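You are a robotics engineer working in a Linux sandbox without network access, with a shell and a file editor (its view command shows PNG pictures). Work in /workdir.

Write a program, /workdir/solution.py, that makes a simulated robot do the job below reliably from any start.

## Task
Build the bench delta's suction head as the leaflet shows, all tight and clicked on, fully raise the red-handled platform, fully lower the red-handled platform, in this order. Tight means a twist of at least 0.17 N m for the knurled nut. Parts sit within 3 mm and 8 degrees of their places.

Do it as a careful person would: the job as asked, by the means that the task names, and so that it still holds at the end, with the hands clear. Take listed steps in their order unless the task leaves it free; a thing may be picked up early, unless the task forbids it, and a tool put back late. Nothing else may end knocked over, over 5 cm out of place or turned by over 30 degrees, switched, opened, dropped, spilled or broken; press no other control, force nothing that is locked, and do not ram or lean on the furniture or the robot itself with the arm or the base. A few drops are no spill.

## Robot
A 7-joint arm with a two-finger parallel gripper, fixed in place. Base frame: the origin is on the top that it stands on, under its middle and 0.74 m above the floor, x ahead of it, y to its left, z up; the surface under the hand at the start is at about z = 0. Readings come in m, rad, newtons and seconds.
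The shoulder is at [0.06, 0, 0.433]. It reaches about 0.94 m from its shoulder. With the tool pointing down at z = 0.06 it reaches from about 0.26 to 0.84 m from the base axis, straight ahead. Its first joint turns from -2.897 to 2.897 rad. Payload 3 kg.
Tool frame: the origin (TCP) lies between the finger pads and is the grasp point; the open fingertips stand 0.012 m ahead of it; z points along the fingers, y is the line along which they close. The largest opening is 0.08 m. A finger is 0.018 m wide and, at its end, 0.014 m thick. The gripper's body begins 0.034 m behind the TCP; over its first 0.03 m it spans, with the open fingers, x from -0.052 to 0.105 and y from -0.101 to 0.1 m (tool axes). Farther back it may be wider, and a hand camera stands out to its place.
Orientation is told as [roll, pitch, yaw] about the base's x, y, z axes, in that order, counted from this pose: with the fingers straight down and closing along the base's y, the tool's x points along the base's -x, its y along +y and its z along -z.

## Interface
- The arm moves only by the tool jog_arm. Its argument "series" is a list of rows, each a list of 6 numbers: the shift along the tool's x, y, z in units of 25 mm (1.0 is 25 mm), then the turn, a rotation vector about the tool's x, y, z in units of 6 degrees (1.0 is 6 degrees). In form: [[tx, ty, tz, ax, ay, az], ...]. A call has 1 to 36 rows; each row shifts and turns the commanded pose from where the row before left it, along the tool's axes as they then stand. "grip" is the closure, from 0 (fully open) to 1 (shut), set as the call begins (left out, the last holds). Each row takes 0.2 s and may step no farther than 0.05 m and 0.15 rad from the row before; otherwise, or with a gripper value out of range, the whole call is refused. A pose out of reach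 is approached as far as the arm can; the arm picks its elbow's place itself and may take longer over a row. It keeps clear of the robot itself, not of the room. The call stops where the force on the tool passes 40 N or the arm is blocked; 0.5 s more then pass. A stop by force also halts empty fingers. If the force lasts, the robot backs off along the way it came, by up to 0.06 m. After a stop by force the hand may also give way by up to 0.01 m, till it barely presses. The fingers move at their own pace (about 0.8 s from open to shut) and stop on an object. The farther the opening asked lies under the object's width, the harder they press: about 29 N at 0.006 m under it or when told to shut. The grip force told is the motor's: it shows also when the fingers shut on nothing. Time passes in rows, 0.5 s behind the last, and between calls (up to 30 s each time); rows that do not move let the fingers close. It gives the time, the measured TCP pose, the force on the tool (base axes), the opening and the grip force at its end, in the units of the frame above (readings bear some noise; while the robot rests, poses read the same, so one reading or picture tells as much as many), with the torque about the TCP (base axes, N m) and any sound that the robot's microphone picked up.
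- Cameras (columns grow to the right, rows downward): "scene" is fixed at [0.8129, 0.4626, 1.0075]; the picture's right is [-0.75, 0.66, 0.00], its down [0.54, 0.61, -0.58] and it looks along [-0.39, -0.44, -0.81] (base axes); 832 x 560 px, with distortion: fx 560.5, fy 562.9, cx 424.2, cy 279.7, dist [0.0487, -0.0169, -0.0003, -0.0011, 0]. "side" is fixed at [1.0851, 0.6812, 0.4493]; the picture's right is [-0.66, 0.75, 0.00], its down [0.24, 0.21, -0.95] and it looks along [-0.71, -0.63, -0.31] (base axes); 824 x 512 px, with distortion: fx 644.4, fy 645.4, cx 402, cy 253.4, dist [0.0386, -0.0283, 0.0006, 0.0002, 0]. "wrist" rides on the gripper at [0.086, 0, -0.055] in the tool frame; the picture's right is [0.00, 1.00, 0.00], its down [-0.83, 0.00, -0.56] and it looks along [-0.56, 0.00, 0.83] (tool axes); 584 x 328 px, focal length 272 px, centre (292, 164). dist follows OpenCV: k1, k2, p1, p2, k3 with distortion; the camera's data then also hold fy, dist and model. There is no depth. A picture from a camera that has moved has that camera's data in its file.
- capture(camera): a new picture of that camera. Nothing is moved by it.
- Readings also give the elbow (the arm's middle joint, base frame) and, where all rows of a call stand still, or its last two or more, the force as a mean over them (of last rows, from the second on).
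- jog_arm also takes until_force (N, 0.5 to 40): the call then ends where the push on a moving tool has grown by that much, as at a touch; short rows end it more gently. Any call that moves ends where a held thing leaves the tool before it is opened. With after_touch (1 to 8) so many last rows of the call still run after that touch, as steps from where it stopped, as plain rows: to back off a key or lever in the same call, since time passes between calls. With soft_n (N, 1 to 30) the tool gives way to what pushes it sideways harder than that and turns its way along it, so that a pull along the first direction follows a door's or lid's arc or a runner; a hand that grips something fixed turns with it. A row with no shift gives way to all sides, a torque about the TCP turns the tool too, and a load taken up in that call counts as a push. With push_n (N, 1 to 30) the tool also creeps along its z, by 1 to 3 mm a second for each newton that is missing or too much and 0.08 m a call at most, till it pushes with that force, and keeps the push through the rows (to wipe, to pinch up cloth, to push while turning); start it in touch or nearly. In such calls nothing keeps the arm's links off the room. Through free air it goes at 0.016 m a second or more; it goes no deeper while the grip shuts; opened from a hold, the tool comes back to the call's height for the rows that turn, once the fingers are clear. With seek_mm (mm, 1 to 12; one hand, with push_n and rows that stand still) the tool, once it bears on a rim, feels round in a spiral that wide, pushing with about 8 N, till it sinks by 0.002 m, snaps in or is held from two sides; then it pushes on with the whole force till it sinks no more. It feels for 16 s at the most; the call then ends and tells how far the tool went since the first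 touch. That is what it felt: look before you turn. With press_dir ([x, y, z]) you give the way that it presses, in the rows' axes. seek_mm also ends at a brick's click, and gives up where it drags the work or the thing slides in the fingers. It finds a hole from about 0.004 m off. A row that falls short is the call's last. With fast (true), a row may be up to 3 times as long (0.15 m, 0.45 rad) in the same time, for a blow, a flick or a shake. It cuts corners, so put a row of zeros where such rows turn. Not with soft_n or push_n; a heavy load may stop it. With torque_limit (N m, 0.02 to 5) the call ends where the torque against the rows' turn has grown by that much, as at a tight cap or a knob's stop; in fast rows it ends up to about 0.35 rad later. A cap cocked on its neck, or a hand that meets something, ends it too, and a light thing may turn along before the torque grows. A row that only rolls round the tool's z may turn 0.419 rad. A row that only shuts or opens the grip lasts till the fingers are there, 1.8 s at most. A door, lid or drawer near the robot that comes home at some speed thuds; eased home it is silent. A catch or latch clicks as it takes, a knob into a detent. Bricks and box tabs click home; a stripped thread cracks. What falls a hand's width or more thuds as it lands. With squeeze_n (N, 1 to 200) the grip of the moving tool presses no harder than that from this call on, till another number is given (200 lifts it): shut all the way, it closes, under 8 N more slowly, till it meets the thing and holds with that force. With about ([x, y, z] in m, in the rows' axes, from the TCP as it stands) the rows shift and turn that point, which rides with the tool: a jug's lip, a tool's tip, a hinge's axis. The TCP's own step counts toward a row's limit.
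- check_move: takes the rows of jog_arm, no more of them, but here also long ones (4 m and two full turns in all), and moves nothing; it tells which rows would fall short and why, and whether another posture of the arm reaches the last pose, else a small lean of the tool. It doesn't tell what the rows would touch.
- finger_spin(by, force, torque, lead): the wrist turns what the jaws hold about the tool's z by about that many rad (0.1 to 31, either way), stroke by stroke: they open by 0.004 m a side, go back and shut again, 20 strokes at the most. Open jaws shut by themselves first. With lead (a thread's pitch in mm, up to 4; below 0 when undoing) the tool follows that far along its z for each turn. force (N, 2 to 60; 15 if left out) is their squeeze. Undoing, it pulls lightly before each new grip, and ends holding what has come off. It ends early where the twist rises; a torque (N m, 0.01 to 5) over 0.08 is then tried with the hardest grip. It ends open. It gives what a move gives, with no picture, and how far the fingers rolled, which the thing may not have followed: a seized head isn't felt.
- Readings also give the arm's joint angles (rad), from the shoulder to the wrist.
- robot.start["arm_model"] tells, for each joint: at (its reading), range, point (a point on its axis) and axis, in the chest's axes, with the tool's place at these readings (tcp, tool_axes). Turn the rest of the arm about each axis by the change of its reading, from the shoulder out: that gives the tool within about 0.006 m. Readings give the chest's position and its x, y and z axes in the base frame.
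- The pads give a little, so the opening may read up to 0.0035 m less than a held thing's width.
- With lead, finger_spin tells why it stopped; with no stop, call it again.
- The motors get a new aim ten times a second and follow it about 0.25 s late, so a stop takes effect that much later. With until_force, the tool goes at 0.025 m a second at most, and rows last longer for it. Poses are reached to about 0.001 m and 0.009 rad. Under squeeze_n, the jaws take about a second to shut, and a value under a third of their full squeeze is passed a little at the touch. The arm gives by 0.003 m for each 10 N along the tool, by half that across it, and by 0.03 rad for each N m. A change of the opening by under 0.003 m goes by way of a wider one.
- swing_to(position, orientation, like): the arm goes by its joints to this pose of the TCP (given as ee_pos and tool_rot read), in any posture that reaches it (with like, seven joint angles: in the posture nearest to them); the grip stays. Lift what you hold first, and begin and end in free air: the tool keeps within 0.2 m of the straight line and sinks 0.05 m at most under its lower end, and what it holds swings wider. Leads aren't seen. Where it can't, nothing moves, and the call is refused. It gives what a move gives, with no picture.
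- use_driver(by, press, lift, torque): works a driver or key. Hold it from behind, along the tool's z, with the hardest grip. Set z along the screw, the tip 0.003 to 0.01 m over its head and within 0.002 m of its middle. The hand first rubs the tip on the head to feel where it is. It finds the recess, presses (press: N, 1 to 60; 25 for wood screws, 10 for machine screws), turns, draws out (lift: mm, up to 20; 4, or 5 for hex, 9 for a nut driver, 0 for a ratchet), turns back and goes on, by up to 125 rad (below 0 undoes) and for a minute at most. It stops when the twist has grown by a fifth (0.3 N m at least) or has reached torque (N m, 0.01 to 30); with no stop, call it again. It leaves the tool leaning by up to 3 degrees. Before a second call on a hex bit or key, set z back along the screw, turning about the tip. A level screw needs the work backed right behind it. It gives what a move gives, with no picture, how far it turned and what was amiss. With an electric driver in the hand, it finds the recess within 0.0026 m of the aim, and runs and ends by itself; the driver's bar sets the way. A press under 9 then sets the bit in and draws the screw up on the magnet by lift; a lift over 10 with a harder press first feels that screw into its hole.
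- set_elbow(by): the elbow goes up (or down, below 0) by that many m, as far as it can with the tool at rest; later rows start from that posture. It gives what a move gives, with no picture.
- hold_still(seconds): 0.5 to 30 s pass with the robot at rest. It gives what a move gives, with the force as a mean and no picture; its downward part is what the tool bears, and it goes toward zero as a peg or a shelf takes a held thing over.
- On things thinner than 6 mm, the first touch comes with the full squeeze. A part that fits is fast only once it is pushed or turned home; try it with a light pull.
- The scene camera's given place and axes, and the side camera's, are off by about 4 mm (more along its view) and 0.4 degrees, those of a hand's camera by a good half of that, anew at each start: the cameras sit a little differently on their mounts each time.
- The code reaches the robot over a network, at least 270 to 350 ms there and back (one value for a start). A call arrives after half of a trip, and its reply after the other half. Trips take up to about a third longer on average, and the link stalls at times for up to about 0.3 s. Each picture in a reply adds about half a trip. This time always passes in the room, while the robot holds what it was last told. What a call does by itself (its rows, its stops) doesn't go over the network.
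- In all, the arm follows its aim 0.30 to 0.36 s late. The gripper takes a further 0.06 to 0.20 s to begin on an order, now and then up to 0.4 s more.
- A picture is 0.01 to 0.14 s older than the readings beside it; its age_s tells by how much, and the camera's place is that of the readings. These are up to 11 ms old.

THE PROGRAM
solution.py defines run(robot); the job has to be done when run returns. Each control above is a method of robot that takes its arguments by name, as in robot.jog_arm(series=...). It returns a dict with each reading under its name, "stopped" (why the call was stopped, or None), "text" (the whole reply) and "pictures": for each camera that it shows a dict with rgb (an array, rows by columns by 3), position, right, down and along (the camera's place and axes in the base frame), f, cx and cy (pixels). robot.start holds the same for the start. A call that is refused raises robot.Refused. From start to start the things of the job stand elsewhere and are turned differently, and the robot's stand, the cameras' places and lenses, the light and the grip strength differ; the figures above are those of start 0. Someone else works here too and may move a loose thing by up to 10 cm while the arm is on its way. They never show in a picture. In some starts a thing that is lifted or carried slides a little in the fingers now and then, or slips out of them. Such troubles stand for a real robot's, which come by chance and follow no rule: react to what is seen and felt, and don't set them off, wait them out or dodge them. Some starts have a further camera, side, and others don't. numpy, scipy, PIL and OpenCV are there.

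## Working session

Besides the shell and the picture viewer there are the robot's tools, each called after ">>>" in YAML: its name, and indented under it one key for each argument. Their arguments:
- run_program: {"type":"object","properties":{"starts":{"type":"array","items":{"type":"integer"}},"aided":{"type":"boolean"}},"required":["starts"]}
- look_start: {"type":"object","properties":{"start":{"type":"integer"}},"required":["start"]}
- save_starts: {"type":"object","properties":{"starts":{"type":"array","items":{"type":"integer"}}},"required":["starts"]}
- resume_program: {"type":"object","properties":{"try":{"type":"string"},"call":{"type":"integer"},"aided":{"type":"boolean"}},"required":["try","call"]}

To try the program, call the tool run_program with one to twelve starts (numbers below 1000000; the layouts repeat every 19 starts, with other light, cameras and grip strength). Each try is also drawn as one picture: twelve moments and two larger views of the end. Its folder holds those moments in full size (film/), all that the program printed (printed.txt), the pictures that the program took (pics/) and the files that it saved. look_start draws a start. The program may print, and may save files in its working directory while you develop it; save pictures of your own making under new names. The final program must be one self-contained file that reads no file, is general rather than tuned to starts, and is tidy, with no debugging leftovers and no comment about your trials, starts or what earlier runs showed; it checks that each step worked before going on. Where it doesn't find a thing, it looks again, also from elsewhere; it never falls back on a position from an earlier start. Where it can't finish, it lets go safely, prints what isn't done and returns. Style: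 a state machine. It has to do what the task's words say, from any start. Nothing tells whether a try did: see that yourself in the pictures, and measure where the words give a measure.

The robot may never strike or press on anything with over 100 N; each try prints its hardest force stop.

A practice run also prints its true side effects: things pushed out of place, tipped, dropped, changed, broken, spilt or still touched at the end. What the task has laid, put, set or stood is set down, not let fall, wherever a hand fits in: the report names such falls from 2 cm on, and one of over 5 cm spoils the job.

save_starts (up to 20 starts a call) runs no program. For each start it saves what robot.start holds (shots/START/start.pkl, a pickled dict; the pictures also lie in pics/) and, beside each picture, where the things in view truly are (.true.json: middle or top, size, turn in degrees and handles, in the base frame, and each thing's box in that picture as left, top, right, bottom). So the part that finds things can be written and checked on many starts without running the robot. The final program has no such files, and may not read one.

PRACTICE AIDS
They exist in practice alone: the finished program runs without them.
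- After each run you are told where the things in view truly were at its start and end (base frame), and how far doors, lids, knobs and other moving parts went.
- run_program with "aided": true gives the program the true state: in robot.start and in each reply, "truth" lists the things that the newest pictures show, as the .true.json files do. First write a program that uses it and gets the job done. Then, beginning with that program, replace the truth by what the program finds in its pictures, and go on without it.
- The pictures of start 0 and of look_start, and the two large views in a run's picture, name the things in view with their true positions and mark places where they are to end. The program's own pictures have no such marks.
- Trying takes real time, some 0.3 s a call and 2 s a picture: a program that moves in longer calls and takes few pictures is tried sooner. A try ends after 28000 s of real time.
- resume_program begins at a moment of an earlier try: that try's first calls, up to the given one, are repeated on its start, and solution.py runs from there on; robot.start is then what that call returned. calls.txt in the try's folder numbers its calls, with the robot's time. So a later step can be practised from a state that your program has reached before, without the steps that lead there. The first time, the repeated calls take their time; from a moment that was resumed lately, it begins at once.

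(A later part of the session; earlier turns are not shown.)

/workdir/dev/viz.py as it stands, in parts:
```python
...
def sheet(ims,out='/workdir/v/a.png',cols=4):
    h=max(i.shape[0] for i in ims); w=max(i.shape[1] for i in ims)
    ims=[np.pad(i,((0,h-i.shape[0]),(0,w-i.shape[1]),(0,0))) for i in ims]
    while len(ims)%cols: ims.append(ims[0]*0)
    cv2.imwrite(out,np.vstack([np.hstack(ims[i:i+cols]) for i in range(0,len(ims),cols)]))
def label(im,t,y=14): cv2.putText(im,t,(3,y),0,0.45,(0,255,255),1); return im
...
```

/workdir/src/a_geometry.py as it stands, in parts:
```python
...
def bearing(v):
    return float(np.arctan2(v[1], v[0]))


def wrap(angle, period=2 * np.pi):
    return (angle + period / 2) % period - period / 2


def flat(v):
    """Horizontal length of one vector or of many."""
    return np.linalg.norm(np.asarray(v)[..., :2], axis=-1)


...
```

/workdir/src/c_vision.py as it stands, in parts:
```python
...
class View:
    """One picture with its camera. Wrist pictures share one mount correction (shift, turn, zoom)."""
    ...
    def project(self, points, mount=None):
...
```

>>> run_program:
  starts: [0,19,38]
  aided: true

```text
start 0: the program ran to its end; ended at 122 s after 80 calls; force stops 1, the hardest at 40 N; side effects: none; picture: runs/014_start0/film.png
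truly, at the start (base frame, m): bench delta middle [0.36, -0.085, 0.035], turned 90.0 degrees; star gasket middle [0.449, -0.375, 0.023], turned 89.0 degrees; star manifold middle [0.314, -0.412, 0.014], turned 68.0 degrees; brass filter middle [0.284, 0.16, 0.015], turned 33.0 degrees; brass filter middle [0.338, 0.284, 0.007], turned -101.0 degrees; brass filter middle [0.273, 0.264, 0.015], turned -37.0 degrees; blue ejector middle [0.19, 0.319, 0.007], turned -118.0 degrees; knurled nut middle [0.504, 0.017, 0.007], turned -147.0 degrees; knurled nut middle [0.544, 0.333, 0.007], turned -57.0 degrees; knurled nut middle [0.267, 0.203, 0.015], turned 126.0 degrees; knurled nut middle [0.543, 0.172, 0.007], turned -101.0 degrees; small suction cup middle [0.546, 0.257, 0.014], turned 3.0 degrees; small suction cup middle [0.394, 0.167, 0.022], turned 32.0 degrees; small suction cup middle [0.349, 0.334, 0.014], turned -5.0 degrees; white muffler middle [0.501, 0.161, 0.019], turned 149.0 degrees; red-handled platform middle [0.373, -0.085, 0.137], slid to 0.0001 (shut 0.0, open 0.06)
truly, at the end (base frame, m): bench delta middle [0.36, -0.085, 0.035], turned 90.0 degrees; star gasket middle [0.449, -0.375, 0.023], turned 89.0 degrees; star manifold middle [0.314, -0.412, 0.014], turned 68.0 degrees; brass filter middle [0.284, 0.16, 0.015], turned 33.0 degrees; brass filter middle [0.338, 0.284, 0.007], turned -101.0 degrees; brass filter middle [0.273, 0.264, 0.015], turned -37.0 degrees; blue ejector middle [0.19, 0.319, 0.007], turned -118.0 degrees; knurled nut middle [0.504, 0.017, 0.007], turned -147.0 degrees; knurled nut middle [0.544, 0.333, 0.007], turned -57.0 degrees; knurled nut middle [0.267, 0.203, 0.015], turned 126.0 degrees; knurled nut middle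 [0.543, 0.172, 0.007], turned -101.0 degrees; small suction cup middle [0.386, -0.04, 0.201], turned -3.0 degrees; small suction cup middle [0.394, 0.167, 0.022], turned 32.0 degrees; small suction cup middle [0.386, -0.13, 0.201], turned 11.0 degrees; white muffler middle [0.36, -0.085, 0.198], turned 152.0 degrees; red-handled platform middle [0.373, -0.085, 0.137], slid to 0.0001 (shut 0.0, open 0.06)
truly, parts that move: red-handled platform slides from 0 (shut) to 60 (open) mm: 0.1 at the start, 0 to 0.3 on the way, 0.1 at the end
 on the tool passed its limit at 40 N (the readings are from after the stop); the commanded pose is now the measured one time_s=96.2 ee_pos=[0.4814, 0.2052, 0.0271] tool_rot=[0.003, 0.0, 0.35] F=[-0.8, -1.1, 2.0] torque=[0.07, 0.02, 0.04] gap=0.0506 grip_force=0.1
62 jog_arm {'grip': 1.0} rt3 time_s=97.8 ee_pos=[0.4813, 0.2053, 0.0271] tool_rot=[0.003, 0.0, 0.35] F=[0.2, 0.2, 0.1] mean force=[-0.11, -0.09, 0.22] torque=[0.0, 0.02, 0.0] gap=0.0149 grip_force=29.3
69 jog_arm {'until_force': 3} rt6 stopped=stopped in row 16: the force on the tool changed by as much as was asked; the commanded pose now lies on the row's line, as far along as the tool got time_s=111.8 ee_pos=[0.3596, -0.0855, 0.2124] tool_rot=[-0.002, 0.0, 0.005] F=[1.6, 1.0, 0.0] torque=[0.01, 0.0, -0.02] gap=0.0149 grip_force=29.1
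[0.05 0.18 1.2 ]
    TRUTH {'name': 'white muffler', 'centre': [0.359, -0.086, 0.203], 'yaw': 150.0, 'tilt': 0, 'foot_top_z': [0.192, 0.215]}
71 jog_arm {'push_n': 20, 'seek_mm': 4} rt6 stopped=stopped in row 3: it sank and bears again, or is held from two sides; the commanded pose is now the measured one time_s=115.2 ee_pos=[0.3599, -0.085, 0.207] tool_rot=[0.0, 0.0, -0.004] F=[0.5, 0.4, 1.6] mean force=[-0.21, 3.04, 7.37] torque=[-0.04, -0.02, -0.02] gap=0.0149 grip_force=28.8 the tool went since the first touch=[0.0005, 0.0007, -0.0008] heard=snap
[ 0.35  0.68 -4.2 ]
    TRUTH {'name': 'white muffler', 'centre': [0.36, -0.085, 0.198], 'yaw': 151.0, 'tilt': 0, 'foot_top_z': [0.187, 0.209]}
74 jog_arm {'until_force': 2} rt3 stopped=stopped in row 3: the force on the tool changed by as much as was asked; the commanded pose now lies on the row's line, as far along as the tool got time_s=117.6 ee_pos=[0.36, -0.085, 0.2072] tool_rot=[0.002, 0.0, -0.004] F=[0.7, -0.1, -0.7] torque=[0.01, 0.02, -0.02] gap=0.0149 grip_force=29.3
    TRUTH {'name': 'white muffler', 'centre': [0.36, -0.085, 0.198], 'yaw': 152.0, 'tilt': 0, 'foot_top_z': [0.187, 0.209]}
    TRUTH {'name': 'red-handled platform', 'centre': [0.373, -0.085, 0.137], 'handles': [[0.456, -0.085, 0.142]], 'now': 0.0001, 'shut_open': [0.0, 0.06]}
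77 jog_arm {'grip': 0.4375} rt2 time_s=120.0 ee_pos=[0.3599, -0.085, 0.2071] tool_rot=[0.002, 0.0, -0.004] F=[-0.6, 0.6, 0.3] mean force=[0.01, 0.1, 0.21] torque=[-0.01, 0.01, -0.02] gap=0.0451 grip_force=0.0
    TRUTH {'name': 'white muffler', 'centre': [0.36, -0.085, 0.198], 'yaw': 152.0, 'tilt': 0, 'foot_top_z': [0.187, 0.209]}
wall 1797880645.2258117 174.08975172042847

start 19: the program ran to its end; ended at 123 s after 80 calls; force stops 0; side effects: none; picture: runs/014_start19/film.png
truly, at the start (base frame, m): bench delta middle [0.36, -0.085, 0.035], turned 90.0 degrees; star gasket middle [0.449, -0.375, 0.023], turned 89.0 degrees; star manifold middle [0.314, -0.412, 0.014], turned 68.0 degrees; brass filter middle [0.284, 0.16, 0.015], turned 33.0 degrees; brass filter middle [0.338, 0.284, 0.007], turned -101.0 degrees; brass filter middle [0.273, 0.264, 0.015], turned -37.0 degrees; blue ejector middle [0.19, 0.319, 0.007], turned -118.0 degrees; knurled nut middle [0.504, 0.017, 0.007], turned -147.0 degrees; knurled nut middle [0.544, 0.333, 0.007], turned -57.0 degrees; knurled nut middle [0.267, 0.203, 0.015], turned 126.0 degrees; knurled nut middle [0.543, 0.172, 0.007], turned -101.0 degrees; small suction cup middle [0.546, 0.257, 0.014], turned 3.0 degrees; small suction cup middle [0.394, 0.167, 0.022], turned 32.0 degrees; small suction cup middle [0.349, 0.334, 0.014], turned -5.0 degrees; white muffler middle [0.501, 0.161, 0.019], turned 149.0 degrees; red-handled platform middle [0.373, -0.085, 0.137], slid to 0.0001 (shut 0.0, open 0.06)
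truly, at the end (base frame, m): bench delta middle [0.36, -0.085, 0.035], turned 90.0 degrees; star gasket middle [0.449, -0.375, 0.023], turned 89.0 degrees; star manifold middle [0.314, -0.412, 0.014], turned 68.0 degrees; brass filter middle [0.284, 0.16, 0.015], turned 33.0 degrees; brass filter middle [0.338, 0.284, 0.007], turned -101.0 degrees; brass filter middle [0.273, 0.264, 0.015], turned -37.0 degrees; blue ejector middle [0.19, 0.319, 0.007], turned -118.0 degrees; knurled nut middle [0.504, 0.017, 0.007], turned -147.0 degrees; knurled nut middle [0.544, 0.333, 0.007], turned -57.0 degrees; knurled nut middle [0.267, 0.203, 0.015], turned 126.0 degrees; knurled nut middle [0.543, 0.172, 0.007], turned -101.0 degrees; small suction cup middle [0.386, -0.04, 0.201], turned -23.0 degrees; small suction cup middle [0.394, 0.167, 0.022], turned 32.0 degrees; small suction cup middle [0.386, -0.13, 0.201], turned 9.0 degrees; white muffler middle [0.36, -0.085, 0.198], turned 129.0 degrees; red-handled platform middle [0.373, -0.085, 0.137], slid to 0.0001 (shut 0.0, open 0.06)
truly, parts that move: red-handled platform slides from 0 (shut) to 60 (open) mm: 0.1 at the start, -0 to 0.6 on the way, 0.1 at the end
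 0.216]}
    TRUTH {'name': 'white muffler', 'centre': [0.501, 0.161, 0.019], 'yaw': 149.0, 'tilt': 0, 'foot_top_z': [0.008, 0.03]}
    TRUTH {'name': 'white muffler', 'centre': [0.501, 0.161, 0.019], 'yaw': 149.0, 'tilt': 0, 'foot_top_z': [0.008, 0.03]}
62 jog_arm {'grip': 1.0} rt2 time_s=96.6 ee_pos=[0.5011, 0.1618, 0.0231] tool_rot=[0.002, -0.002, 0.351] F=[0.3, 0.3, -0.2] mean force=[0.14, -0.01, -0.07] torque=[0.02, -0.01, -0.01] gap=0.0153 grip_force=38.9
69 jog_arm {'until_force': 3} rt8 stopped=stopped in row 22: the force on the tool changed by as much as was asked; the commanded pose now lies on the row's line, as far along as the tool got time_s=112.0 ee_pos=[0.3604, -0.086, 0.2067] tool_rot=[0.0, 0.0, 0.0] F=[1.3, 1.0, -1.5] torque=[-0.03, 0.02, -0.01] gap=0.0153 grip_force=39.4
[ 0.85 -0.32 -4.5 ]
    TRUTH {'name': 'white muffler', 'centre': [0.359, -0.086, 0.203], 'yaw': 129.0, 'tilt': 1, 'foot_top_z': [0.192, 0.215]}
71 jog_arm {'push_n': 20, 'seek_mm': 4} rt6 stopped=stopped in row 3: it sank and bears again, or is held from two sides; the commanded pose is now the measured one time_s=115.8 ee_pos=[0.3611, -0.0853, 0.2015] tool_rot=[-0.004, 0.0, -0.002] F=[0.8, 0.9, 1.3] mean force=[0.14, 3.2, 7.64] torque=[-0.01, 0.0, 0.01] gap=0.0153 grip_force=38.8 the tool went since the first touch=[0.0004, 0.001, -0.0008] heard=snap
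[ 1.55  0.38 -9.7 ]
    TRUTH {'name': 'white muffler', 'centre': [0.36, -0.085, 0.198], 'yaw': 129.0, 'tilt': 0, 'foot_top_z': [0.187, 0.209]}
74 jog_arm {'until_force': 2} rt2 stopped=stopped in row 2: the force on the tool changed by as much as was asked; the commanded pose now lies on the row's line, as far along as the tool got time_s=118.2 ee_pos=[0.3611, -0.0852, 0.2016] tool_rot=[-0.004, 0.0, -0.002] F=[0.3, 0.4, -0.4] torque=[-0.01, 0.02, 0.0] gap=0.0153 grip_force=38.9
    TRUTH {'name': 'white muffler', 'centre': [0.36, -0.085, 0.198], 'yaw': 129.0, 'tilt': 0, 'foot_top_z': [0.187, 0.209]}
    TRUTH {'name': 'red-handled platform', 'centre': [0.373, -0.085, 0.137], 'handles': [[0.456, -0.085, 0.142]], 'now': 0.0001, 'shut_open': [0.0, 0.06]}
77 jog_arm {'grip': 0.4375} rt2 time_s=120.9 ee_pos=[0.361, -0.0852, 0.2015] tool_rot=[-0.004, 0.0, -0.002] F=[-0.4, -0.3, 0.5] mean force=[0.32, 0.22, -0.06] torque=[0.02, 0.02, 0.0] gap=0.0451 grip_force=0.1
    TRUTH {'name': 'white muffler', 'centre': [0.36, -0.085, 0.198], 'yaw': 129.0, 'tilt': 0, 'foot_top_z': [0.187, 0.209]}
wall 1797880638.8917184 169.3882622718811

start 38: the program ran to its end; ended at 133 s after 80 calls; force stops 0; side effects: none; picture: runs/014_start38/film.png
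truly, at the start (base frame, m): bench delta middle [0.36, -0.085, 0.035], turned 90.0 degrees; star gasket middle [0.449, -0.375, 0.023], turned 89.0 degrees; star manifold middle [0.314, -0.412, 0.014], turned 68.0 degrees; brass filter middle [0.284, 0.16, 0.015], turned 33.0 degrees; brass filter middle [0.338, 0.284, 0.007], turned -101.0 degrees; brass filter middle [0.273, 0.264, 0.015], turned -37.0 degrees; blue ejector middle [0.19, 0.319, 0.007], turned -118.0 degrees; knurled nut middle [0.504, 0.017, 0.007], turned -147.0 degrees; knurled nut middle [0.544, 0.333, 0.007], turned -57.0 degrees; knurled nut middle [0.267, 0.203, 0.015], turned 126.0 degrees; knurled nut middle [0.543, 0.172, 0.007], turned -101.0 degrees; small suction cup middle [0.546, 0.257, 0.014], turned 3.0 degrees; small suction cup middle [0.394, 0.167, 0.022], turned 32.0 degrees; small suction cup middle [0.349, 0.334, 0.014], turned -5.0 degrees; white muffler middle [0.501, 0.161, 0.019], turned 149.0 degrees; red-handled platform middle [0.373, -0.085, 0.137], slid to 0.0001 (shut 0.0, open 0.06)
truly, at the end (base frame, m): bench delta middle [0.36, -0.085, 0.035], turned 90.0 degrees; star gasket middle [0.449, -0.375, 0.023], turned 89.0 degrees; star manifold middle [0.314, -0.412, 0.014], turned 68.0 degrees; brass filter middle [0.284, 0.16, 0.015], turned 33.0 degrees; brass filter middle [0.338, 0.284, 0.007], turned -101.0 degrees; brass filter middle [0.273, 0.264, 0.015], turned -37.0 degrees; blue ejector middle [0.19, 0.319, 0.007], turned -118.0 degrees; knurled nut middle [0.504, 0.017, 0.007], turned -147.0 degrees; knurled nut middle [0.544, 0.333, 0.007], turned -57.0 degrees; knurled nut middle [0.267, 0.203, 0.015], turned 126.0 degrees; knurled nut middle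 [0.543, 0.172, 0.007], turned -101.0 degrees; small suction cup middle [0.386, -0.04, 0.201], turned -3.0 degrees; small suction cup middle [0.394, 0.167, 0.022], turned 32.0 degrees; small suction cup middle [0.353, -0.108, 0.151], turned -129.0 degrees; white muffler middle [0.36, -0.085, 0.198], turned 128.0 degrees; red-handled platform middle [0.373, -0.085, 0.137], slid to 0.0001 (shut 0.0, open 0.06)
truly, parts that move: red-handled platform slides from 0 (shut) to 60 (open) mm: 0.1 at the start, 0 to 0.1 on the way, 0.1 at the end
0.168]}
    TRUTH {'name': 'white muffler', 'centre': [0.501, 0.161, 0.019], 'yaw': 149.0, 'tilt': 0, 'foot_top_z': [0.008, 0.03]}
    TRUTH {'name': 'white muffler', 'centre': [0.501, 0.161, 0.019], 'yaw': 149.0, 'tilt': 0, 'foot_top_z': [0.008, 0.03]}
62 jog_arm {'grip': 1.0} rt3 time_s=104.5 ee_pos=[0.5, 0.1611, 0.0236] tool_rot=[0.0, -0.002, 0.351] F=[0.3, -0.2, -0.1] mean force=[-0.15, -0.18, 0.02] torque=[0.0, -0.02, -0.01] gap=0.0153 grip_force=43.3
69 jog_arm {'until_force': 3} rt9 stopped=stopped in row 26: the force on the tool changed by as much as was asked; the commanded pose now lies on the row's line, as far along as the tool got time_s=120.0 ee_pos=[0.3597, -0.0848, 0.2019] tool_rot=[0.0, 0.0, 0.005] F=[0.6, 1.5, -1.0] torque=[0.09, -0.01, -0.03] gap=0.0153 grip_force=42.5 heard=snap
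[ 0.15  0.88 -9.3 ]
    TRUTH {'name': 'white muffler', 'centre': [0.36, -0.085, 0.198], 'yaw': 130.0, 'tilt': 1, 'foot_top_z': [0.187, 0.209]}
71 jog_arm {'push_n': 20, 'seek_mm': 4} rt13 stopped=stopped in row 3: it sank and bears again, or is held from two sides; the commanded pose is now the measured one time_s=126.7 ee_pos=[0.3597, -0.0849, 0.202] tool_rot=[-0.006, -0.003, 0.0] F=[0.6, 0.0, 0.3] mean force=[-1.39, -1.0, 7.95] torque=[0.08, -0.04, 0.01] gap=0.0152 grip_force=43.0 the tool went since the first touch=[-0.0001, 0.0, 0.0001]
[ 0.15  0.78 -9.2 ]
    TRUTH {'name': 'white muffler', 'centre': [0.36, -0.085, 0.198], 'yaw': 128.0, 'tilt': 0, 'foot_top_z': [0.187, 0.209]}
74 jog_arm {'until_force': 2} rt2 stopped=stopped in row 3: the force on the tool changed by as much as was asked; the commanded pose now lies on the row's line, as far along as the tool got time_s=128.9 ee_pos=[0.3597, -0.0849, 0.2021] tool_rot=[-0.006, -0.003, 0.0] F=[0.4, 0.6, -0.1] torque=[0.07, 0.01, 0.04] gap=0.0152 grip_force=42.5
    TRUTH {'name': 'white muffler', 'centre': [0.36, -0.085, 0.198], 'yaw': 128.0, 'tilt': 0, 'foot_top_z': [0.187, 0.209]}
    TRUTH {'name': 'red-handled platform', 'centre': [0.373, -0.085, 0.137], 'handles': [[0.456, -0.085, 0.142]], 'now': 0.0001, 'shut_open': [0.0, 0.06]}
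77 jog_arm {'grip': 0.4375} rt2 time_s=131.1 ee_pos=[0.3596, -0.0849, 0.202] tool_rot=[-0.006, -0.003, 0.0] F=[-0.3, 0.2, 0.2] mean force=[0.23, 0.07, -0.09] torque=[-0.03, -0.01, 0.03] gap=0.0449 grip_force=0.1
    TRUTH {'name': 'white muffler', 'centre': [0.36, -0.085, 0.198], 'yaw': 128.0, 'tilt': 0, 'foot_top_z': [0.187, 0.209]}
wall 1797880664.070246 194.58727049827576
```

```bash
cd /workdir; ls -d runs/* | tail -3; grep -h wall $(ls -d runs/* | tail -3 | sed 's|$|/printed.txt|'); d=$(ls -d runs/* | tail -3 | head -1); grep -v "^[a-z_ ]*: " $d/printed.txt | cut -c1-520
```

```text
runs/014_start0
runs/014_start19
runs/014_start38
wall 1797880471.1360605
wall 1797880645.2258117 174.08975172042847
wall 1797880469.5034568
wall 1797880638.8917184 169.3882622718811
wall 1797880469.4829757
wall 1797880664.070246 194.58727049827576
wall 1797880471.1360605
mode 1
    TRUTH {'name': 'small suction cup', 'centre': [0.546, 0.257, 0.014], 'yaw': 3.0, 'tilt': 0, 'foot_top_z': [0.0, 0.029]}
    TRUTH {'name': 'small suction cup', 'centre': [0.546, 0.257, 0.014], 'yaw': 3.0, 'tilt': 0, 'foot_top_z': [0.0, 0.029]}
8 jog_arm {'grip': 1.0} rt3 time_s=12.3 ee_pos=[0.5466, 0.2555, 0.0123] tool_rot=[0.0, -0.002, 0.783] F=[0.0, -0.1, -0.4] mean force=[-0.2, 0.01, 0.25] torque=[-0.04, 0.01, 0.04] gap=0.0261 grip_force=29.0
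15 jog_arm {'until_force': 3} rt7 stopped=stopped in row 28: the force on the tool changed by as much as was asked; the commanded pose now lies on the row's line, as far along as the tool got time_s=28.2 ee_pos=[0.3856, -0.0405, 0.1983] tool_rot=[-0.004, 0.0, 0.696] F=[1.6, 2.6, -0.3] torque=[-0.1, -0.09, 0.0] gap=0.026 grip_force=28.7 heard=snap
[  0.005    0.1727 -10.4   ]
    TRUTH {'name': 'small suction cup', 'centre': [0.386, -0.04, 0.201], 'yaw': -3.0, 'tilt': 0, 'foot_top_z': [0.187, 0.216]}
17 jog_arm {'push_n': 10, 'seek_mm': 4} rt8 stopped=stopped in row 3: it sank and bears again, or is held from two sides; the commanded pose is now the measured one time_s=34.3 ee_pos=[0.3856, -0.0404, 0.198] tool_rot=[-0.004, -0.002, 0.695] F=[0.4, -0.8, -1.0] mean force=[-1.41, 0.51, 7.5] torque=[-0.05, -0.03, 0.0] gap=0.026 grip_force=28.9 the tool went since the first touch=[0.0, 0.0001, -0.0002]
[  0.005    0.2727 -10.7   ]
    TRUTH {'name': 'small suction cup', 'centre': [0.386, -0.04, 0.201], 'yaw': -3.0, 'tilt': 0, 'foot_top_z': [0.187, 0.216]}
20 jog_arm {'until_force': 2} rt2 stopped=stopped in row 3: the force on the tool changed by as much as was asked; the commanded pose now lies on the row's line, as far along as the tool got time_s=36.6 ee_pos=[0.3856, -0.0404, 0.1982] tool_rot=[-0.006, -0.002, 0.695] F=[-0.6, 0.0, 0.2] torque=[-0.01, -0.04, 0.02] gap=0.026 grip_force=29.0
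    TRUTH {'name': 'small suction cup', 'centre': [0.386, -0.04, 0.201], 'yaw': -3.0, 'tilt': 0, 'foot_top_z': [0.187, 0.216]}
    TRUTH {'name': 'red-handled platform', 'centre': [0.373, -0.085, 0.137], 'handles': [[0.456, -0.085, 0.142]], 'now': 0.0002, 'shut_open': [0.0, 0.06]}
23 jog_arm {'grip': 0.4375} rt2 time_s=38.9 ee_pos=[0.3856, -0.0404, 0.1981] tool_rot=[-0.004, -0.002, 0.695] F=[0.7, 0.0, 0.3] mean force=[-0.03, -0.11, 0.07] torque=[-0.01, 0.01, -0.01] gap=0.0448 grip_force=0.2
    TRUTH {'name': 'small suction cup', 'centre': [0.386, -0.04, 0.201], 'yaw': -3.0, 'tilt': 0, 'foot_top_z': [0.187, 0.216]}
    TRUTH {'name': 'small suction cup', 'centre': [0.349, 0.334, 0.014], 'yaw': -5.0, 'tilt': 0, 'foot_top_z': [0.0, 0.029]}
    TRUTH {'name': 'small suction cup', 'centre': [0.349, 0.334, 0.014], 'yaw': -5.0, 'tilt': 0, 'foot_top_z': [0.0, 0.029]}
35 jog_arm {'grip': 1.0} rt2 time_s=54.4 ee_pos=[0.3488, 0.333, 0.0238] tool_rot=[-0.002, 0.001, 0.787] F=[-1.0, -0.8, -0.8] mean force=[0.03, 0.24, -0.06] torque=[-0.01, -0.02, 0.03] gap=0.0275 grip_force=28.7
42 jog_arm {'until_force': 3} rt7 stopped=stopped in row 25: the force on the tool changed by as much as was asked; the commanded pose now lies on the row's line, as far along as the tool got time_s=71.2 ee_pos=[0.3857, -0.1309, 0.2109] tool_rot=[-0.003, -0.002, 1.047] F=[-0.1, -1.1, -2.7] torque=[-0.13, -0.12, 0.0] gap=0.0275 grip_force=29.1 heard=snap
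[ 0.195  -0.1607 -8.3   ]
    TRUTH {'name': 'small suction cup', 'centre': [0.386, -0.13, 0.202], 'yaw': 9.0, 'tilt': 0, 'foot_top_z': [0.187, 0.216]}
44 jog_arm {'push_n': 20, 'seek_mm': 4} rt9 stopped=stopped in row 3: it sank and bears again, or is held from two sides; the commanded pose is now the measured one time_s=77.5 ee_pos=[0.3856, -0.1308, 0.2105] tool_rot=[0.014, -0.003, 1.068] F=[-0.2, 0.6, 0.9] mean force=[-2.58, -0.29, 7.82] torque=[0.07, 0.08, 0.03] gap=0.0275 grip_force=29.4 the tool went since the first touch=[0.0, 0.0002, -0.0003]
[ 0.095  -0.0607 -8.7   ]
    TRUTH {'name': 'small suction cup', 'centre': [0.386, -0.13, 0.201], 'yaw': 10.0, 'tilt': 0, 'foot_top_z': [0.187, 0.216]}
47 jog_arm {'until_force': 2} rt3 stopped=stopped in row 3: the force on the tool changed by as much as was asked; the commanded pose now lies on the row's line, as far along as the tool got time_s=80.0 ee_pos=[0.3856, -0.1308, 0.2106] tool_rot=[0.012, -0.003, 1.068] F=[-0.3, -0.9, 0.9] torque=[0.18, 0.05, -0.02] gap=0.0275 grip_force=28.8
    TRUTH {'name': 'small suction cup', 'centre': [0.386, -0.13, 0.201], 'yaw': 11.0, 'tilt': 0, 'foot_top_z': [0.187, 0.216]}
    TRUTH {'name': 'red-handled platform', 'centre': [0.373, -0.085, 0.137], 'handles': [[0.456, -0.085, 0.142]], 'now': 0.0001, 'shut_open': [0.0, 0.06]}
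50 jog_arm {'grip': 0.4375} rt2 time_s=82.2 ee_pos=[0.3855, -0.1308, 0.2105] tool_rot=[0.012, -0.003, 1.068] F=[0.6, 0.0, -0.6] mean force=[0.17, -0.29, 0.0] torque=[0.01, 0.04, 0.01] gap=0.0445 grip_force=0.0
    TRUTH {'name': 'small suction cup', 'centre': [0.386, -0.13, 0.201], 'yaw': 11.0, 'tilt': 0, 'foot_top_z': [0.187, 0.216]}
    TRUTH {'name': 'white muffler', 'centre': [0.501, 0.161, 0.019], 'yaw': 149.0, 'tilt': 0, 'foot_top_z': [0.008, 0.03]}
    TRUTH {'name': 'white muffler', 'centre': [0.48, 0.209, 0.019], 'yaw': 164.0, 'tilt': 0, 'foot_top_z': [0.008, 0.03]}
61 jog_arm {} rt2 stopped=stopped in row 6: the force on the tool passed its limit at 40 N (the readings are from after the stop); the commanded pose is now the measured one time_s=96.2 ee_pos=[0.4814, 0.2052, 0.0271] tool_rot=[0.003, 0.0, 0.35] F=[-0.8, -1.1, 2.0] torque=[0.07, 0.02, 0.04] gap=0.0506 grip_force=0.1
62 jog_arm {'grip': 1.0} rt3 time_s=97.8 ee_pos=[0.4813, 0.2053, 0.0271] tool_rot=[0.003, 0.0, 0.35] F=[0.2, 0.2, 0.1] mean force=[-0.11, -0.09, 0.22] torque=[0.0, 0.02, 0.0] gap=0.0149 grip_force=29.3
69 jog_arm {'until_force': 3} rt6 stopped=stopped in row 16: the force on the tool changed by as much as was asked; the commanded pose now lies on the row's line, as far along as the tool got time_s=111.8 ee_pos=[0.3596, -0.0855, 0.2124] tool_rot=[-0.002, 0.0, 0.005] F=[1.6, 1.0, 0.0] torque=[0.01, 0.0, -0.02] gap=0.0149 grip_force=29.1
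[0.05 0.18 1.2 ]
    TRUTH {'name': 'white muffler', 'centre': [0.359, -0.086, 0.203], 'yaw': 150.0, 'tilt': 0, 'foot_top_z': [0.192, 0.215]}
71 jog_arm {'push_n': 20, 'seek_mm': 4} rt6 stopped=stopped in row 3: it sank and bears again, or is held from two sides; the commanded pose is now the measured one time_s=115.2 ee_pos=[0.3599, -0.085, 0.207] tool_rot=[0.0, 0.0, -0.004] F=[0.5, 0.4, 1.6] mean force=[-0.21, 3.04, 7.37] torque=[-0.04, -0.02, -0.02] gap=0.0149 grip_force=28.8 the tool went since the first touch=[0.0005, 0.0007, -0.0008] heard=snap
[ 0.35  0.68 -4.2 ]
    TRUTH {'name': 'white muffler', 'centre': [0.36, -0.085, 0.198], 'yaw': 151.0, 'tilt': 0, 'foot_top_z': [0.187, 0.209]}
74 jog_arm {'until_force': 2} rt3 stopped=stopped in row 3: the force on the tool changed by as much as was asked; the commanded pose now lies on the row's line, as far along as the tool got time_s=117.6 ee_pos=[0.36, -0.085, 0.2072] tool_rot=[0.002, 0.0, -0.004] F=[0.7, -0.1, -0.7] torque=[0.01, 0.02, -0.02] gap=0.0149 grip_force=29.3
    TRUTH {'name': 'white muffler', 'centre': [0.36, -0.085, 0.198], 'yaw': 152.0, 'tilt': 0, 'foot_top_z': [0.187, 0.209]}
    TRUTH {'name': 'red-handled platform', 'centre': [0.373, -0.085, 0.137], 'handles': [[0.456, -0.085, 0.142]], 'now': 0.0001, 'shut_open': [0.0, 0.06]}
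77 jog_arm {'grip': 0.4375} rt2 time_s=120.0 ee_pos=[0.3599, -0.085, 0.2071] tool_rot=[0.002, 0.0, -0.004] F=[-0.6, 0.6, 0.3] mean force=[0.01, 0.1, 0.21] torque=[-0.01, 0.01, -0.02] gap=0.0451 grip_force=0.0
    TRUTH {'name': 'white muffler', 'centre': [0.36, -0.085, 0.198], 'yaw': 152.0, 'tilt': 0, 'foot_top_z': [0.187, 0.209]}
wall 1797880645.2258117 174.08975172042847
```

```bash
cd /workdir; grep -v "^[a-z_ ]*: " runs/014_start38/printed.txt | sed -n 3,28p | sed 's/the commanded pose[^=]*time_s/t/; s/the force on the tool changed by as much as was asked/touch/' | cut -c1-400; python - <<'E'
import sys,glob; sys.path.insert(0,'dev')
from viz import *
ims=[]
for f in sorted(glob.glob('runs/014_start38/c0*.png')):
    if 'held' in f or '_on' in f or 'left' in f:
        im=cv2.imread(f)[128:328,172:412]; im=(255*(im/255)**0.7).astype(np.uint8); ims.append(label(cv2.resize(im,None,fx=1.3,fy=1.3),f[-14:]))
sheet(ims,cols=3)
E
```

```text
    TRUTH {'name': 'small suction cup', 'centre': [0.546, 0.257, 0.014], 'yaw': 3.0, 'tilt': 0, 'foot_top_z': [0.0, 0.029]}
    TRUTH {'name': 'small suction cup', 'centre': [0.546, 0.257, 0.014], 'yaw': 3.0, 'tilt': 0, 'foot_top_z': [0.0, 0.029]}
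8 jog_arm {'grip': 1.0} rt2 time_s=11.6 ee_pos=[0.5454, 0.2572, 0.0129] tool_rot=[0.002, 0.002, 0.789] F=[0.1, 1.3, -0.4] mean force=[-0.01, -0.06, 0.04] torque=[-0.03, 0.03, -0.01] gap=0.026 grip_force=43.2
15 jog_arm {'until_force': 3} rt7 stopped=stopped in row 28: touch; t=27.2 ee_pos=[0.3856, -0.0401, 0.1988] tool_rot=[0.004, 0.003, 0.695] F=[0.8, 1.1, 0.3] torque=[0.17, 0.07, -0.02] gap=0.0259 grip_force=43.0 heard=snap
[ 0.005   0.5727 -9.9   ]
    TRUTH {'name': 'small suction cup', 'centre': [0.386, -0.04, 0.201], 'yaw': -3.0, 'tilt': 1, 'foot_top_z': [0.187, 0.216]}
17 jog_arm {'push_n': 10, 'seek_mm': 4} rt7 stopped=stopped in row 3: it sank and bears again, or is held from two sides; t=32.6 ee_pos=[0.3857, -0.0403, 0.1986] tool_rot=[-0.004, -0.002, 0.695] F=[-0.1, -0.6, 0.2] mean force=[0.05, 0.89, 7.58] torque=[0.04, -0.02, 0.03] gap=0.0259 grip_force=42.7 the tool went since the first touch=[0.0001, -0.0001, -0.0002]
[  0.105    0.3727 -10.1   ]
    TRUTH {'name': 'small suction cup', 'centre': [0.386, -0.04, 0.201], 'yaw': -3.0, 'tilt': 0, 'foot_top_z': [0.187, 0.216]}
20 jog_arm {'until_force': 2} rt2 stopped=stopped in row 3: touch; t=34.9 ee_pos=[0.3857, -0.0403, 0.1986] tool_rot=[-0.005, 0.0, 0.696] F=[0.4, -0.5, 0.2] torque=[-0.05, -0.02, -0.02] gap=0.0259 grip_force=43.5
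    TRUTH {'name': 'small suction cup', 'centre': [0.386, -0.04, 0.201], 'yaw': -3.0, 'tilt': 0, 'foot_top_z': [0.187, 0.216]}
    TRUTH {'name': 'red-handled platform', 'centre': [0.373, -0.085, 0.137], 'handles': [[0.456, -0.085, 0.142]], 'now': 0.0001, 'shut_open': [0.0, 0.06]}
23 jog_arm {'grip': 0.4375} rt1 time_s=36.9 ee_pos=[0.3857, -0.0403, 0.1986] tool_rot=[-0.005, 0.0, 0.696] F=[0.6, 0.6, -0.2] mean force=[0.08, 0.17, -0.17] torque=[0.01, -0.01, 0.02] gap=0.0451 grip_force=0.1
    TRUTH {'name': 'small suction cup', 'centre': [0.386, -0.04, 0.201], 'yaw': -3.0, 'tilt': 0, 'foot_top_z': [0.187, 0.216]}
    TRUTH {'name': 'small suction cup', 'centre': [0.349, 0.334, 0.014], 'yaw': -5.0, 'tilt': 0, 'foot_top_z': [0.0, 0.029]}
    TRUTH {'name': 'small suction cup', 'centre': [0.418, 0.37, 0.014], 'yaw': -123.0, 'tilt': 180, 'foot_top_z': [0.0, 0.029]}
35 jog_arm {'grip': 1.0} rt2 time_s=52.1 ee_pos=[0.4198, 0.3699, 0.0233] tool_rot=[-0.004, 0.002, 0.783] F=[-0.1, 0.8, -0.3] mean force=[0.16, -0.17, 0.02] torque=[-0.02, -0.05, 0.02] gap=0.0254 grip_force=43.1
42 jog_arm {'until_force': 3} rt5 stopped=stopped in row 18: touch; t=67.3 ee_pos=[0.3855, -0.1307, 0.2185] tool_rot=[0.002, 0.003, 1.042] F=[-0.9, 0.8, 0.1] torque=[0.01, 0.03, 0.02] gap=0.0256 grip_force=42.9
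[-0.005   0.0393 -0.7   ]
    TRUTH {'name': 'small suction cup', 'centre': [0.385, -0.132, 0.21], 'yaw': -108.0, 'tilt': 180, 'foot_top_z': [0.196, 0.225]}
44 jog_arm {'push_n': 20, 'seek_mm': 4} rt28 time_s=85.2 ee_pos=[0.385, -0.1307, 0.2182] tool_rot=[-0.005, -0.003, 1.037] F=[1.1, 1.0, 6.1] mean force=[-0.39, -0.49, 7.82] torque=[0.06, -0.03, -0.01] gap=0.0255 grip_force=42.9 the tool went since the first touch=[-0.0006, 0.0, -0.0001]
[-0.505   0.0393 -1.    ]
    TRUTH {'name': 'small suction cup', 'centre': [0.385, -0.132, 0.21], 'yaw': -108.0, 'tilt': 179, 'foot_top_z': [0.196, 0.225]}
47 jog_arm {'until_force': 2} rt3 time_s=88.0 ee_pos=[0.384, -0.1302, 0.2191] tool_rot=[-0.005, -0.002, 1.044] F=[-0.3, 0.1, -0.3] torque=[0.02, -0.02, -0.01] gap=0.0254 grip_force=43.1
    TRUTH {'name': 'small suction cup', 'centre': [0.384, -0.131, 0.211], 'yaw': -108.0, 'tilt': 179, 'foot_top_z': [0.197, 0.226]}
    TRUTH {'name': 'red-handled platform', 'centre': [0.373, -0.085, 0.137], 'handles': [[0.456, -0.085, 0.142]], 'now': -0.0, 'shut_open': [0.0, 0.06]}
```

View /workdir/v/a.png

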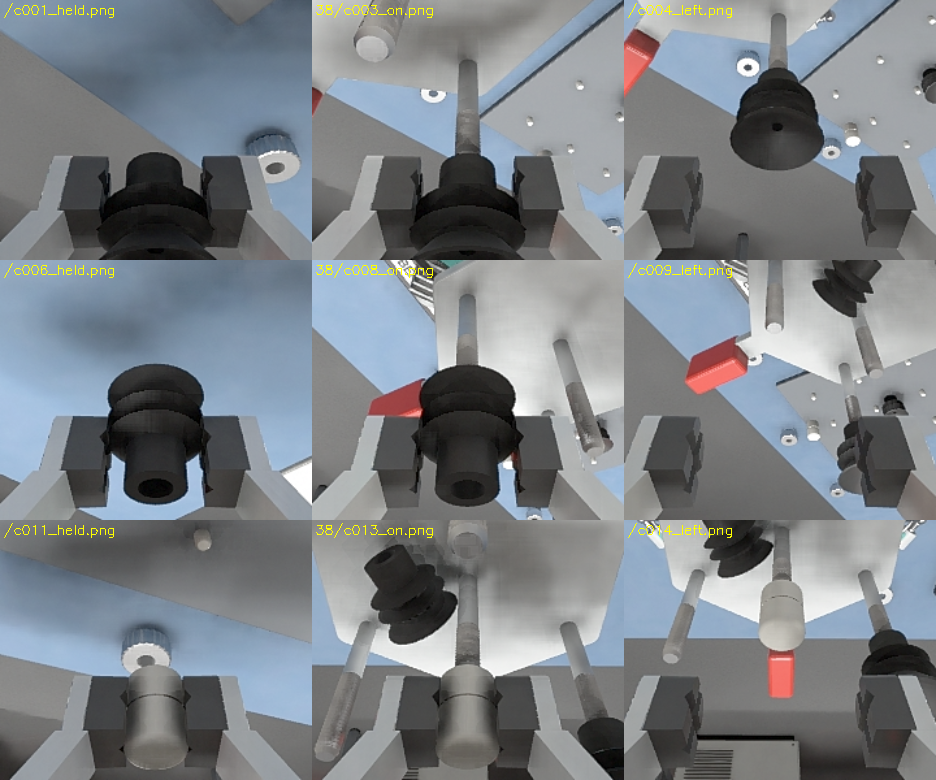

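```bash
cd /workdir; cat dev/lib.py | head -40; python - <<'E'
import sys,pickle,json,glob; sys.path.insert(0,'dev')
from viz import *
np.set_printoptions(precision=3,suppress=True,linewidth=170)
for s in range(19):
    st=pickle.load(open(f'shots/{s}/start.pkl','rb'))
    T={}
    for f in glob.glob(f'shots/{s}/pics/*.true.json')+glob.glob(f'shots/{s}/*.true.json'):
        j=json.load(open(f)); j=j if isinstance(j,list) else j.get('things',j)
        for t in j: T[(t['name'],tuple(t['centre']))]=t
    d=[t for t in T.values() if 'delta' in t['name']][0]; h=[t for t in T.values() if 'platform' in t['name']][0]
    c=np.array(d['centre']); H=np.array(h['handles'][0]); S=vec(.06,0,0)
    P=np.array([t['centre'] for t in T.values() if 'delta' not in t['name'] and 'platform' not in t['name']])
    az=np.degrees(np.arctan2(P[:,1],P[:,0]-.06))
    print(s,st['chest position'],'delta',c[:2],'r %.2f az %d'%(flat(c-S),np.degrees(bearing(c-S))),'handle r %.2f rel %d'%(flat(H-S),np.degrees(wrap(bearing(H-c)-bearing(c-S)))),len(P),'az %d..%d r %.2f..%.2f'%(az.min(),az.max(),flat(P-S).min(),flat(P-S).max()),'dmin %.2f dmax %.2f'%(flat(P-c).min(),flat(P-c).max()))
E
```

```text
import numpy as np, time, os, sys, pickle, cv2
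from scipy.spatial.transform import Rotation as Rot
np.set_printoptions(precision=4,suppress=True,linewidth=160)
R0=np.diag([-1.,1,-1])
A=lambda *x: np.array(x,float)
Rz=lambda a: Rot.from_euler('z',a,degrees=True).as_matrix()
Ry=lambda a: Rot.from_euler('y',a,degrees=True).as_matrix()
Rx=lambda a: Rot.from_euler('x',a,degrees=True).as_matrix()
def down(yaw,pitch=0): return Rz(yaw)@Ry(pitch)@R0
def rows(p0,Ra,p1,Rb,step=0.045,turn=0.14):
    rv=Rot.from_matrix(Ra.T@Rb).as_rotvec()
    n=max(1,int(np.ceil(max(np.linalg.norm(p1-p0)/step,np.linalg.norm(rv)/turn))))
    out=[];R=Ra
    for i in range(n):
        out.append(list(R.T@(p1-p0)/n/0.025)+list(rv/n/np.radians(6)))
        R=R@Rot.from_rotvec(rv/n).as_matrix()
    return [[float(x) for x in r] for r in out]
SKIP=('text','truth','arm_model','chest axes','chest position','pictures','elbow','joint angles',"joints allow a turn about the tool's z of")
class Bot:
    def __init__(s,robot):
        s.robot=robot; s.r=robot.start; s.n=0; s.truth=robot.start.get('truth'); s.log=[]; s.quiet=False
    def pose(s): return np.array(s.r['ee_pos']), Rot.from_euler('xyz',s.r['tool_rot']).as_matrix()@R0
    @property
    def p(s): return s.pose()[0]
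    @property
    def R(s): return s.pose()[1]
    def call(s,name,**k):
        t=time.time(); r=getattr(s.robot,name)(**k); s.n+=1
        if 'ee_pos' in r: s.r=r
        if r.get('truth'): s.truth=r['truth']
        if not s.quiet or r.get('stopped'): print(s.n,name,{a:b for a,b in k.items() if a!='series'},'rt%.1f'%(time.time()-t),' '.join(f'{a}={b}' for a,b in r.items() if a not in SKIP and b is not None),flush=True)
        return r
    def jog(s,series,**k):
        for i in range(0,len(series),36): r=s.call('jog_arm',series=series[i:i+36],**k)
        return r
    def go(s,q,Q=None,step=0.045,turn=0.14,tail=0,**k):
        p,R=s.pose(); Q=R if Q is None else Q
        return s.jog(rows(p,R,np.array(q,float),Q,step,turn)+[[0]*6]*tail,**k)
    def fine(s,q,Q,tol=0.0003,n=3,**k):
        for i in range(n):
0 [0.0, 0.0001, 0.4329] delta [ 0.36  -0.085] r 0.31 az -15 handle r 0.41 rel 15 14 az -58..67 r 0.28..0.59 dmin 0.18 dmax 0.46
1 [0.0, 0.0, 0.4329] delta [ 0.31  -0.135] r 0.28 az -28 handle r 0.37 rel 28 14 az -58..61 r 0.21..0.52 dmin 0.21 dmax 0.45
2 [0.0001, -0.0, 0.4331] delta [ 0.31  -0.185] r 0.31 az -36 handle r 0.39 rel 36 14 az -67..52 r 0.15..0.58 dmin 0.18 dmax 0.43
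3 [0.0, -0.0002, 0.4331] delta [ 0.459 -0.231] r 0.46 az -30 handle r 0.53 rel -50 14 az -66..40 r 0.23..0.62 dmin 0.18 dmax 0.47
4 [-0.0001, -0.0, 0.4331] delta [ 0.36  -0.085] r 0.31 az -15 handle r 0.41 rel 15 14 az -55..59 r 0.24..0.54 dmin 0.17 dmax 0.43
5 [0.0, 0.0001, 0.433] delta [0.456 0.053] r 0.40 az 7 handle r 0.48 rel 37 14 az -15..71 r 0.21..0.65 dmin 0.17 dmax 0.48
6 [-0.0002, -0.0, 0.4331] delta [0.45  0.366] r 0.53 az 43 handle r 0.60 rel -54 14 az 19..95 r 0.26..0.75 dmin 0.20 dmax 0.43
7 [-0.0, -0.0002, 0.433] delta [0.315 0.195] r 0.32 az 37 handle r 0.42 rel 7 14 az -2..98 r 0.31..0.59 dmin 0.19 dmax 0.46
8 [0.0, -0.0, 0.4329] delta [0.456 0.053] r 0.40 az 7 handle r 0.48 rel 37 14 az -22..78 r 0.29..0.64 dmin 0.16 dmax 0.45
9 [-0.0, 0.0002, 0.4329] delta [ 0.26  -0.185] r 0.27 az -42 handle r 0.35 rel 42 14 az -73..68 r 0.20..0.51 dmin 0.19 dmax 0.45
10 [-0.0001, 0.0001, 0.4329] delta [ 0.36  -0.235] r 0.38 az -38 handle r 0.46 rel 38 14 az -66..39 r 0.23..0.64 dmin 0.18 dmax 0.43
11 [-0.0, -0.0, 0.433] delta [ 0.527 -0.017] r 0.47 az -2 handle r 0.54 rel 46 14 az -24..62 r 0.22..0.71 dmin 0.18 dmax 0.44
12 [-0.0001, -0.0001, 0.4328] delta [ 0.392 -0.265] r 0.42 az -38 handle r 0.43 rel -95 14 az -60..-15 r 0.21..0.83 dmin 0.16 dmax 0.43
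13 [0.0002, -0.0, 0.4331] delta [ 0.096 -0.452] r 0.45 az -85 handle r 0.52 rel 45 14 az -113..-10 r 0.22..0.66 dmin 0.18 dmax 0.45
14 [0.0, -0.0002, 0.4329] delta [0.435 0.31 ] r 0.49 az 39 handle r 0.55 rel 50 14 az 22..98 r 0.28..0.76 dmin 0.17 dmax 0.42
15 [-0.0, 0.0001, 0.4331] delta [ 0.31  -0.185] r 0.31 az -36 handle r 0.39 rel 36 14 az -69..61 r 0.18..0.58 dmin 0.18 dmax 0.44
16 [0.0, -0.0002, 0.4331] delta [0.456 0.053] r 0.40 az 7 handle r 0.48 rel 37 14 az -18..78 r 0.22..0.65 dmin 0.18 dmax 0.45
17 [0.0001, 0.0, 0.4331] delta [ 0.053 -0.385] r 0.39 az -91 handle r 0.46 rel 46 14 az -115..-6 r 0.21..0.63 dmin 0.19 dmax 0.45
18 [0.0001, -0.0002, 0.4328] delta [ 0.36  -0.185] r 0.35 az -31 handle r 0.44 rel 31 14 az -62..40 r 0.32..0.60 dmin 0.16 dmax 0.46
```

```bash
cd /workdir; python - <<'E'
import sys,pickle; sys.path.insert(0,'dev')
from viz import *
ims=[]
for s in (1,3,4,6,7,8,10,12,13,14,16,18):
    st=pickle.load(open(f'shots/{s}/start.pkl','rb')); v=View(st['pictures']['scene']); im=np.ascontiguousarray(st['pictures']['scene']['rgb'][...,::-1])
    for z in(0.0,0.065):
        px=v.project(np.array([[-.2,-.135,z],[.148,-.135,z],[.148,.213,z],[-.2,.213,z]])); cv2.polylines(im,[px.astype(np.int32)],True,(0,255,0),1)
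    px=v.project(np.array([[-.16,.165,0.06],[-.16,.165,.7]])); cv2.polylines(im,[px.astype(np.int32)],False,(0,0,255),2)
    ims.append(label(cv2.resize(im,(440,296),interpolation=cv2.INTER_AREA),str(s)))
sheet(ims,cols=3)
E
```

```text
(no output)
```

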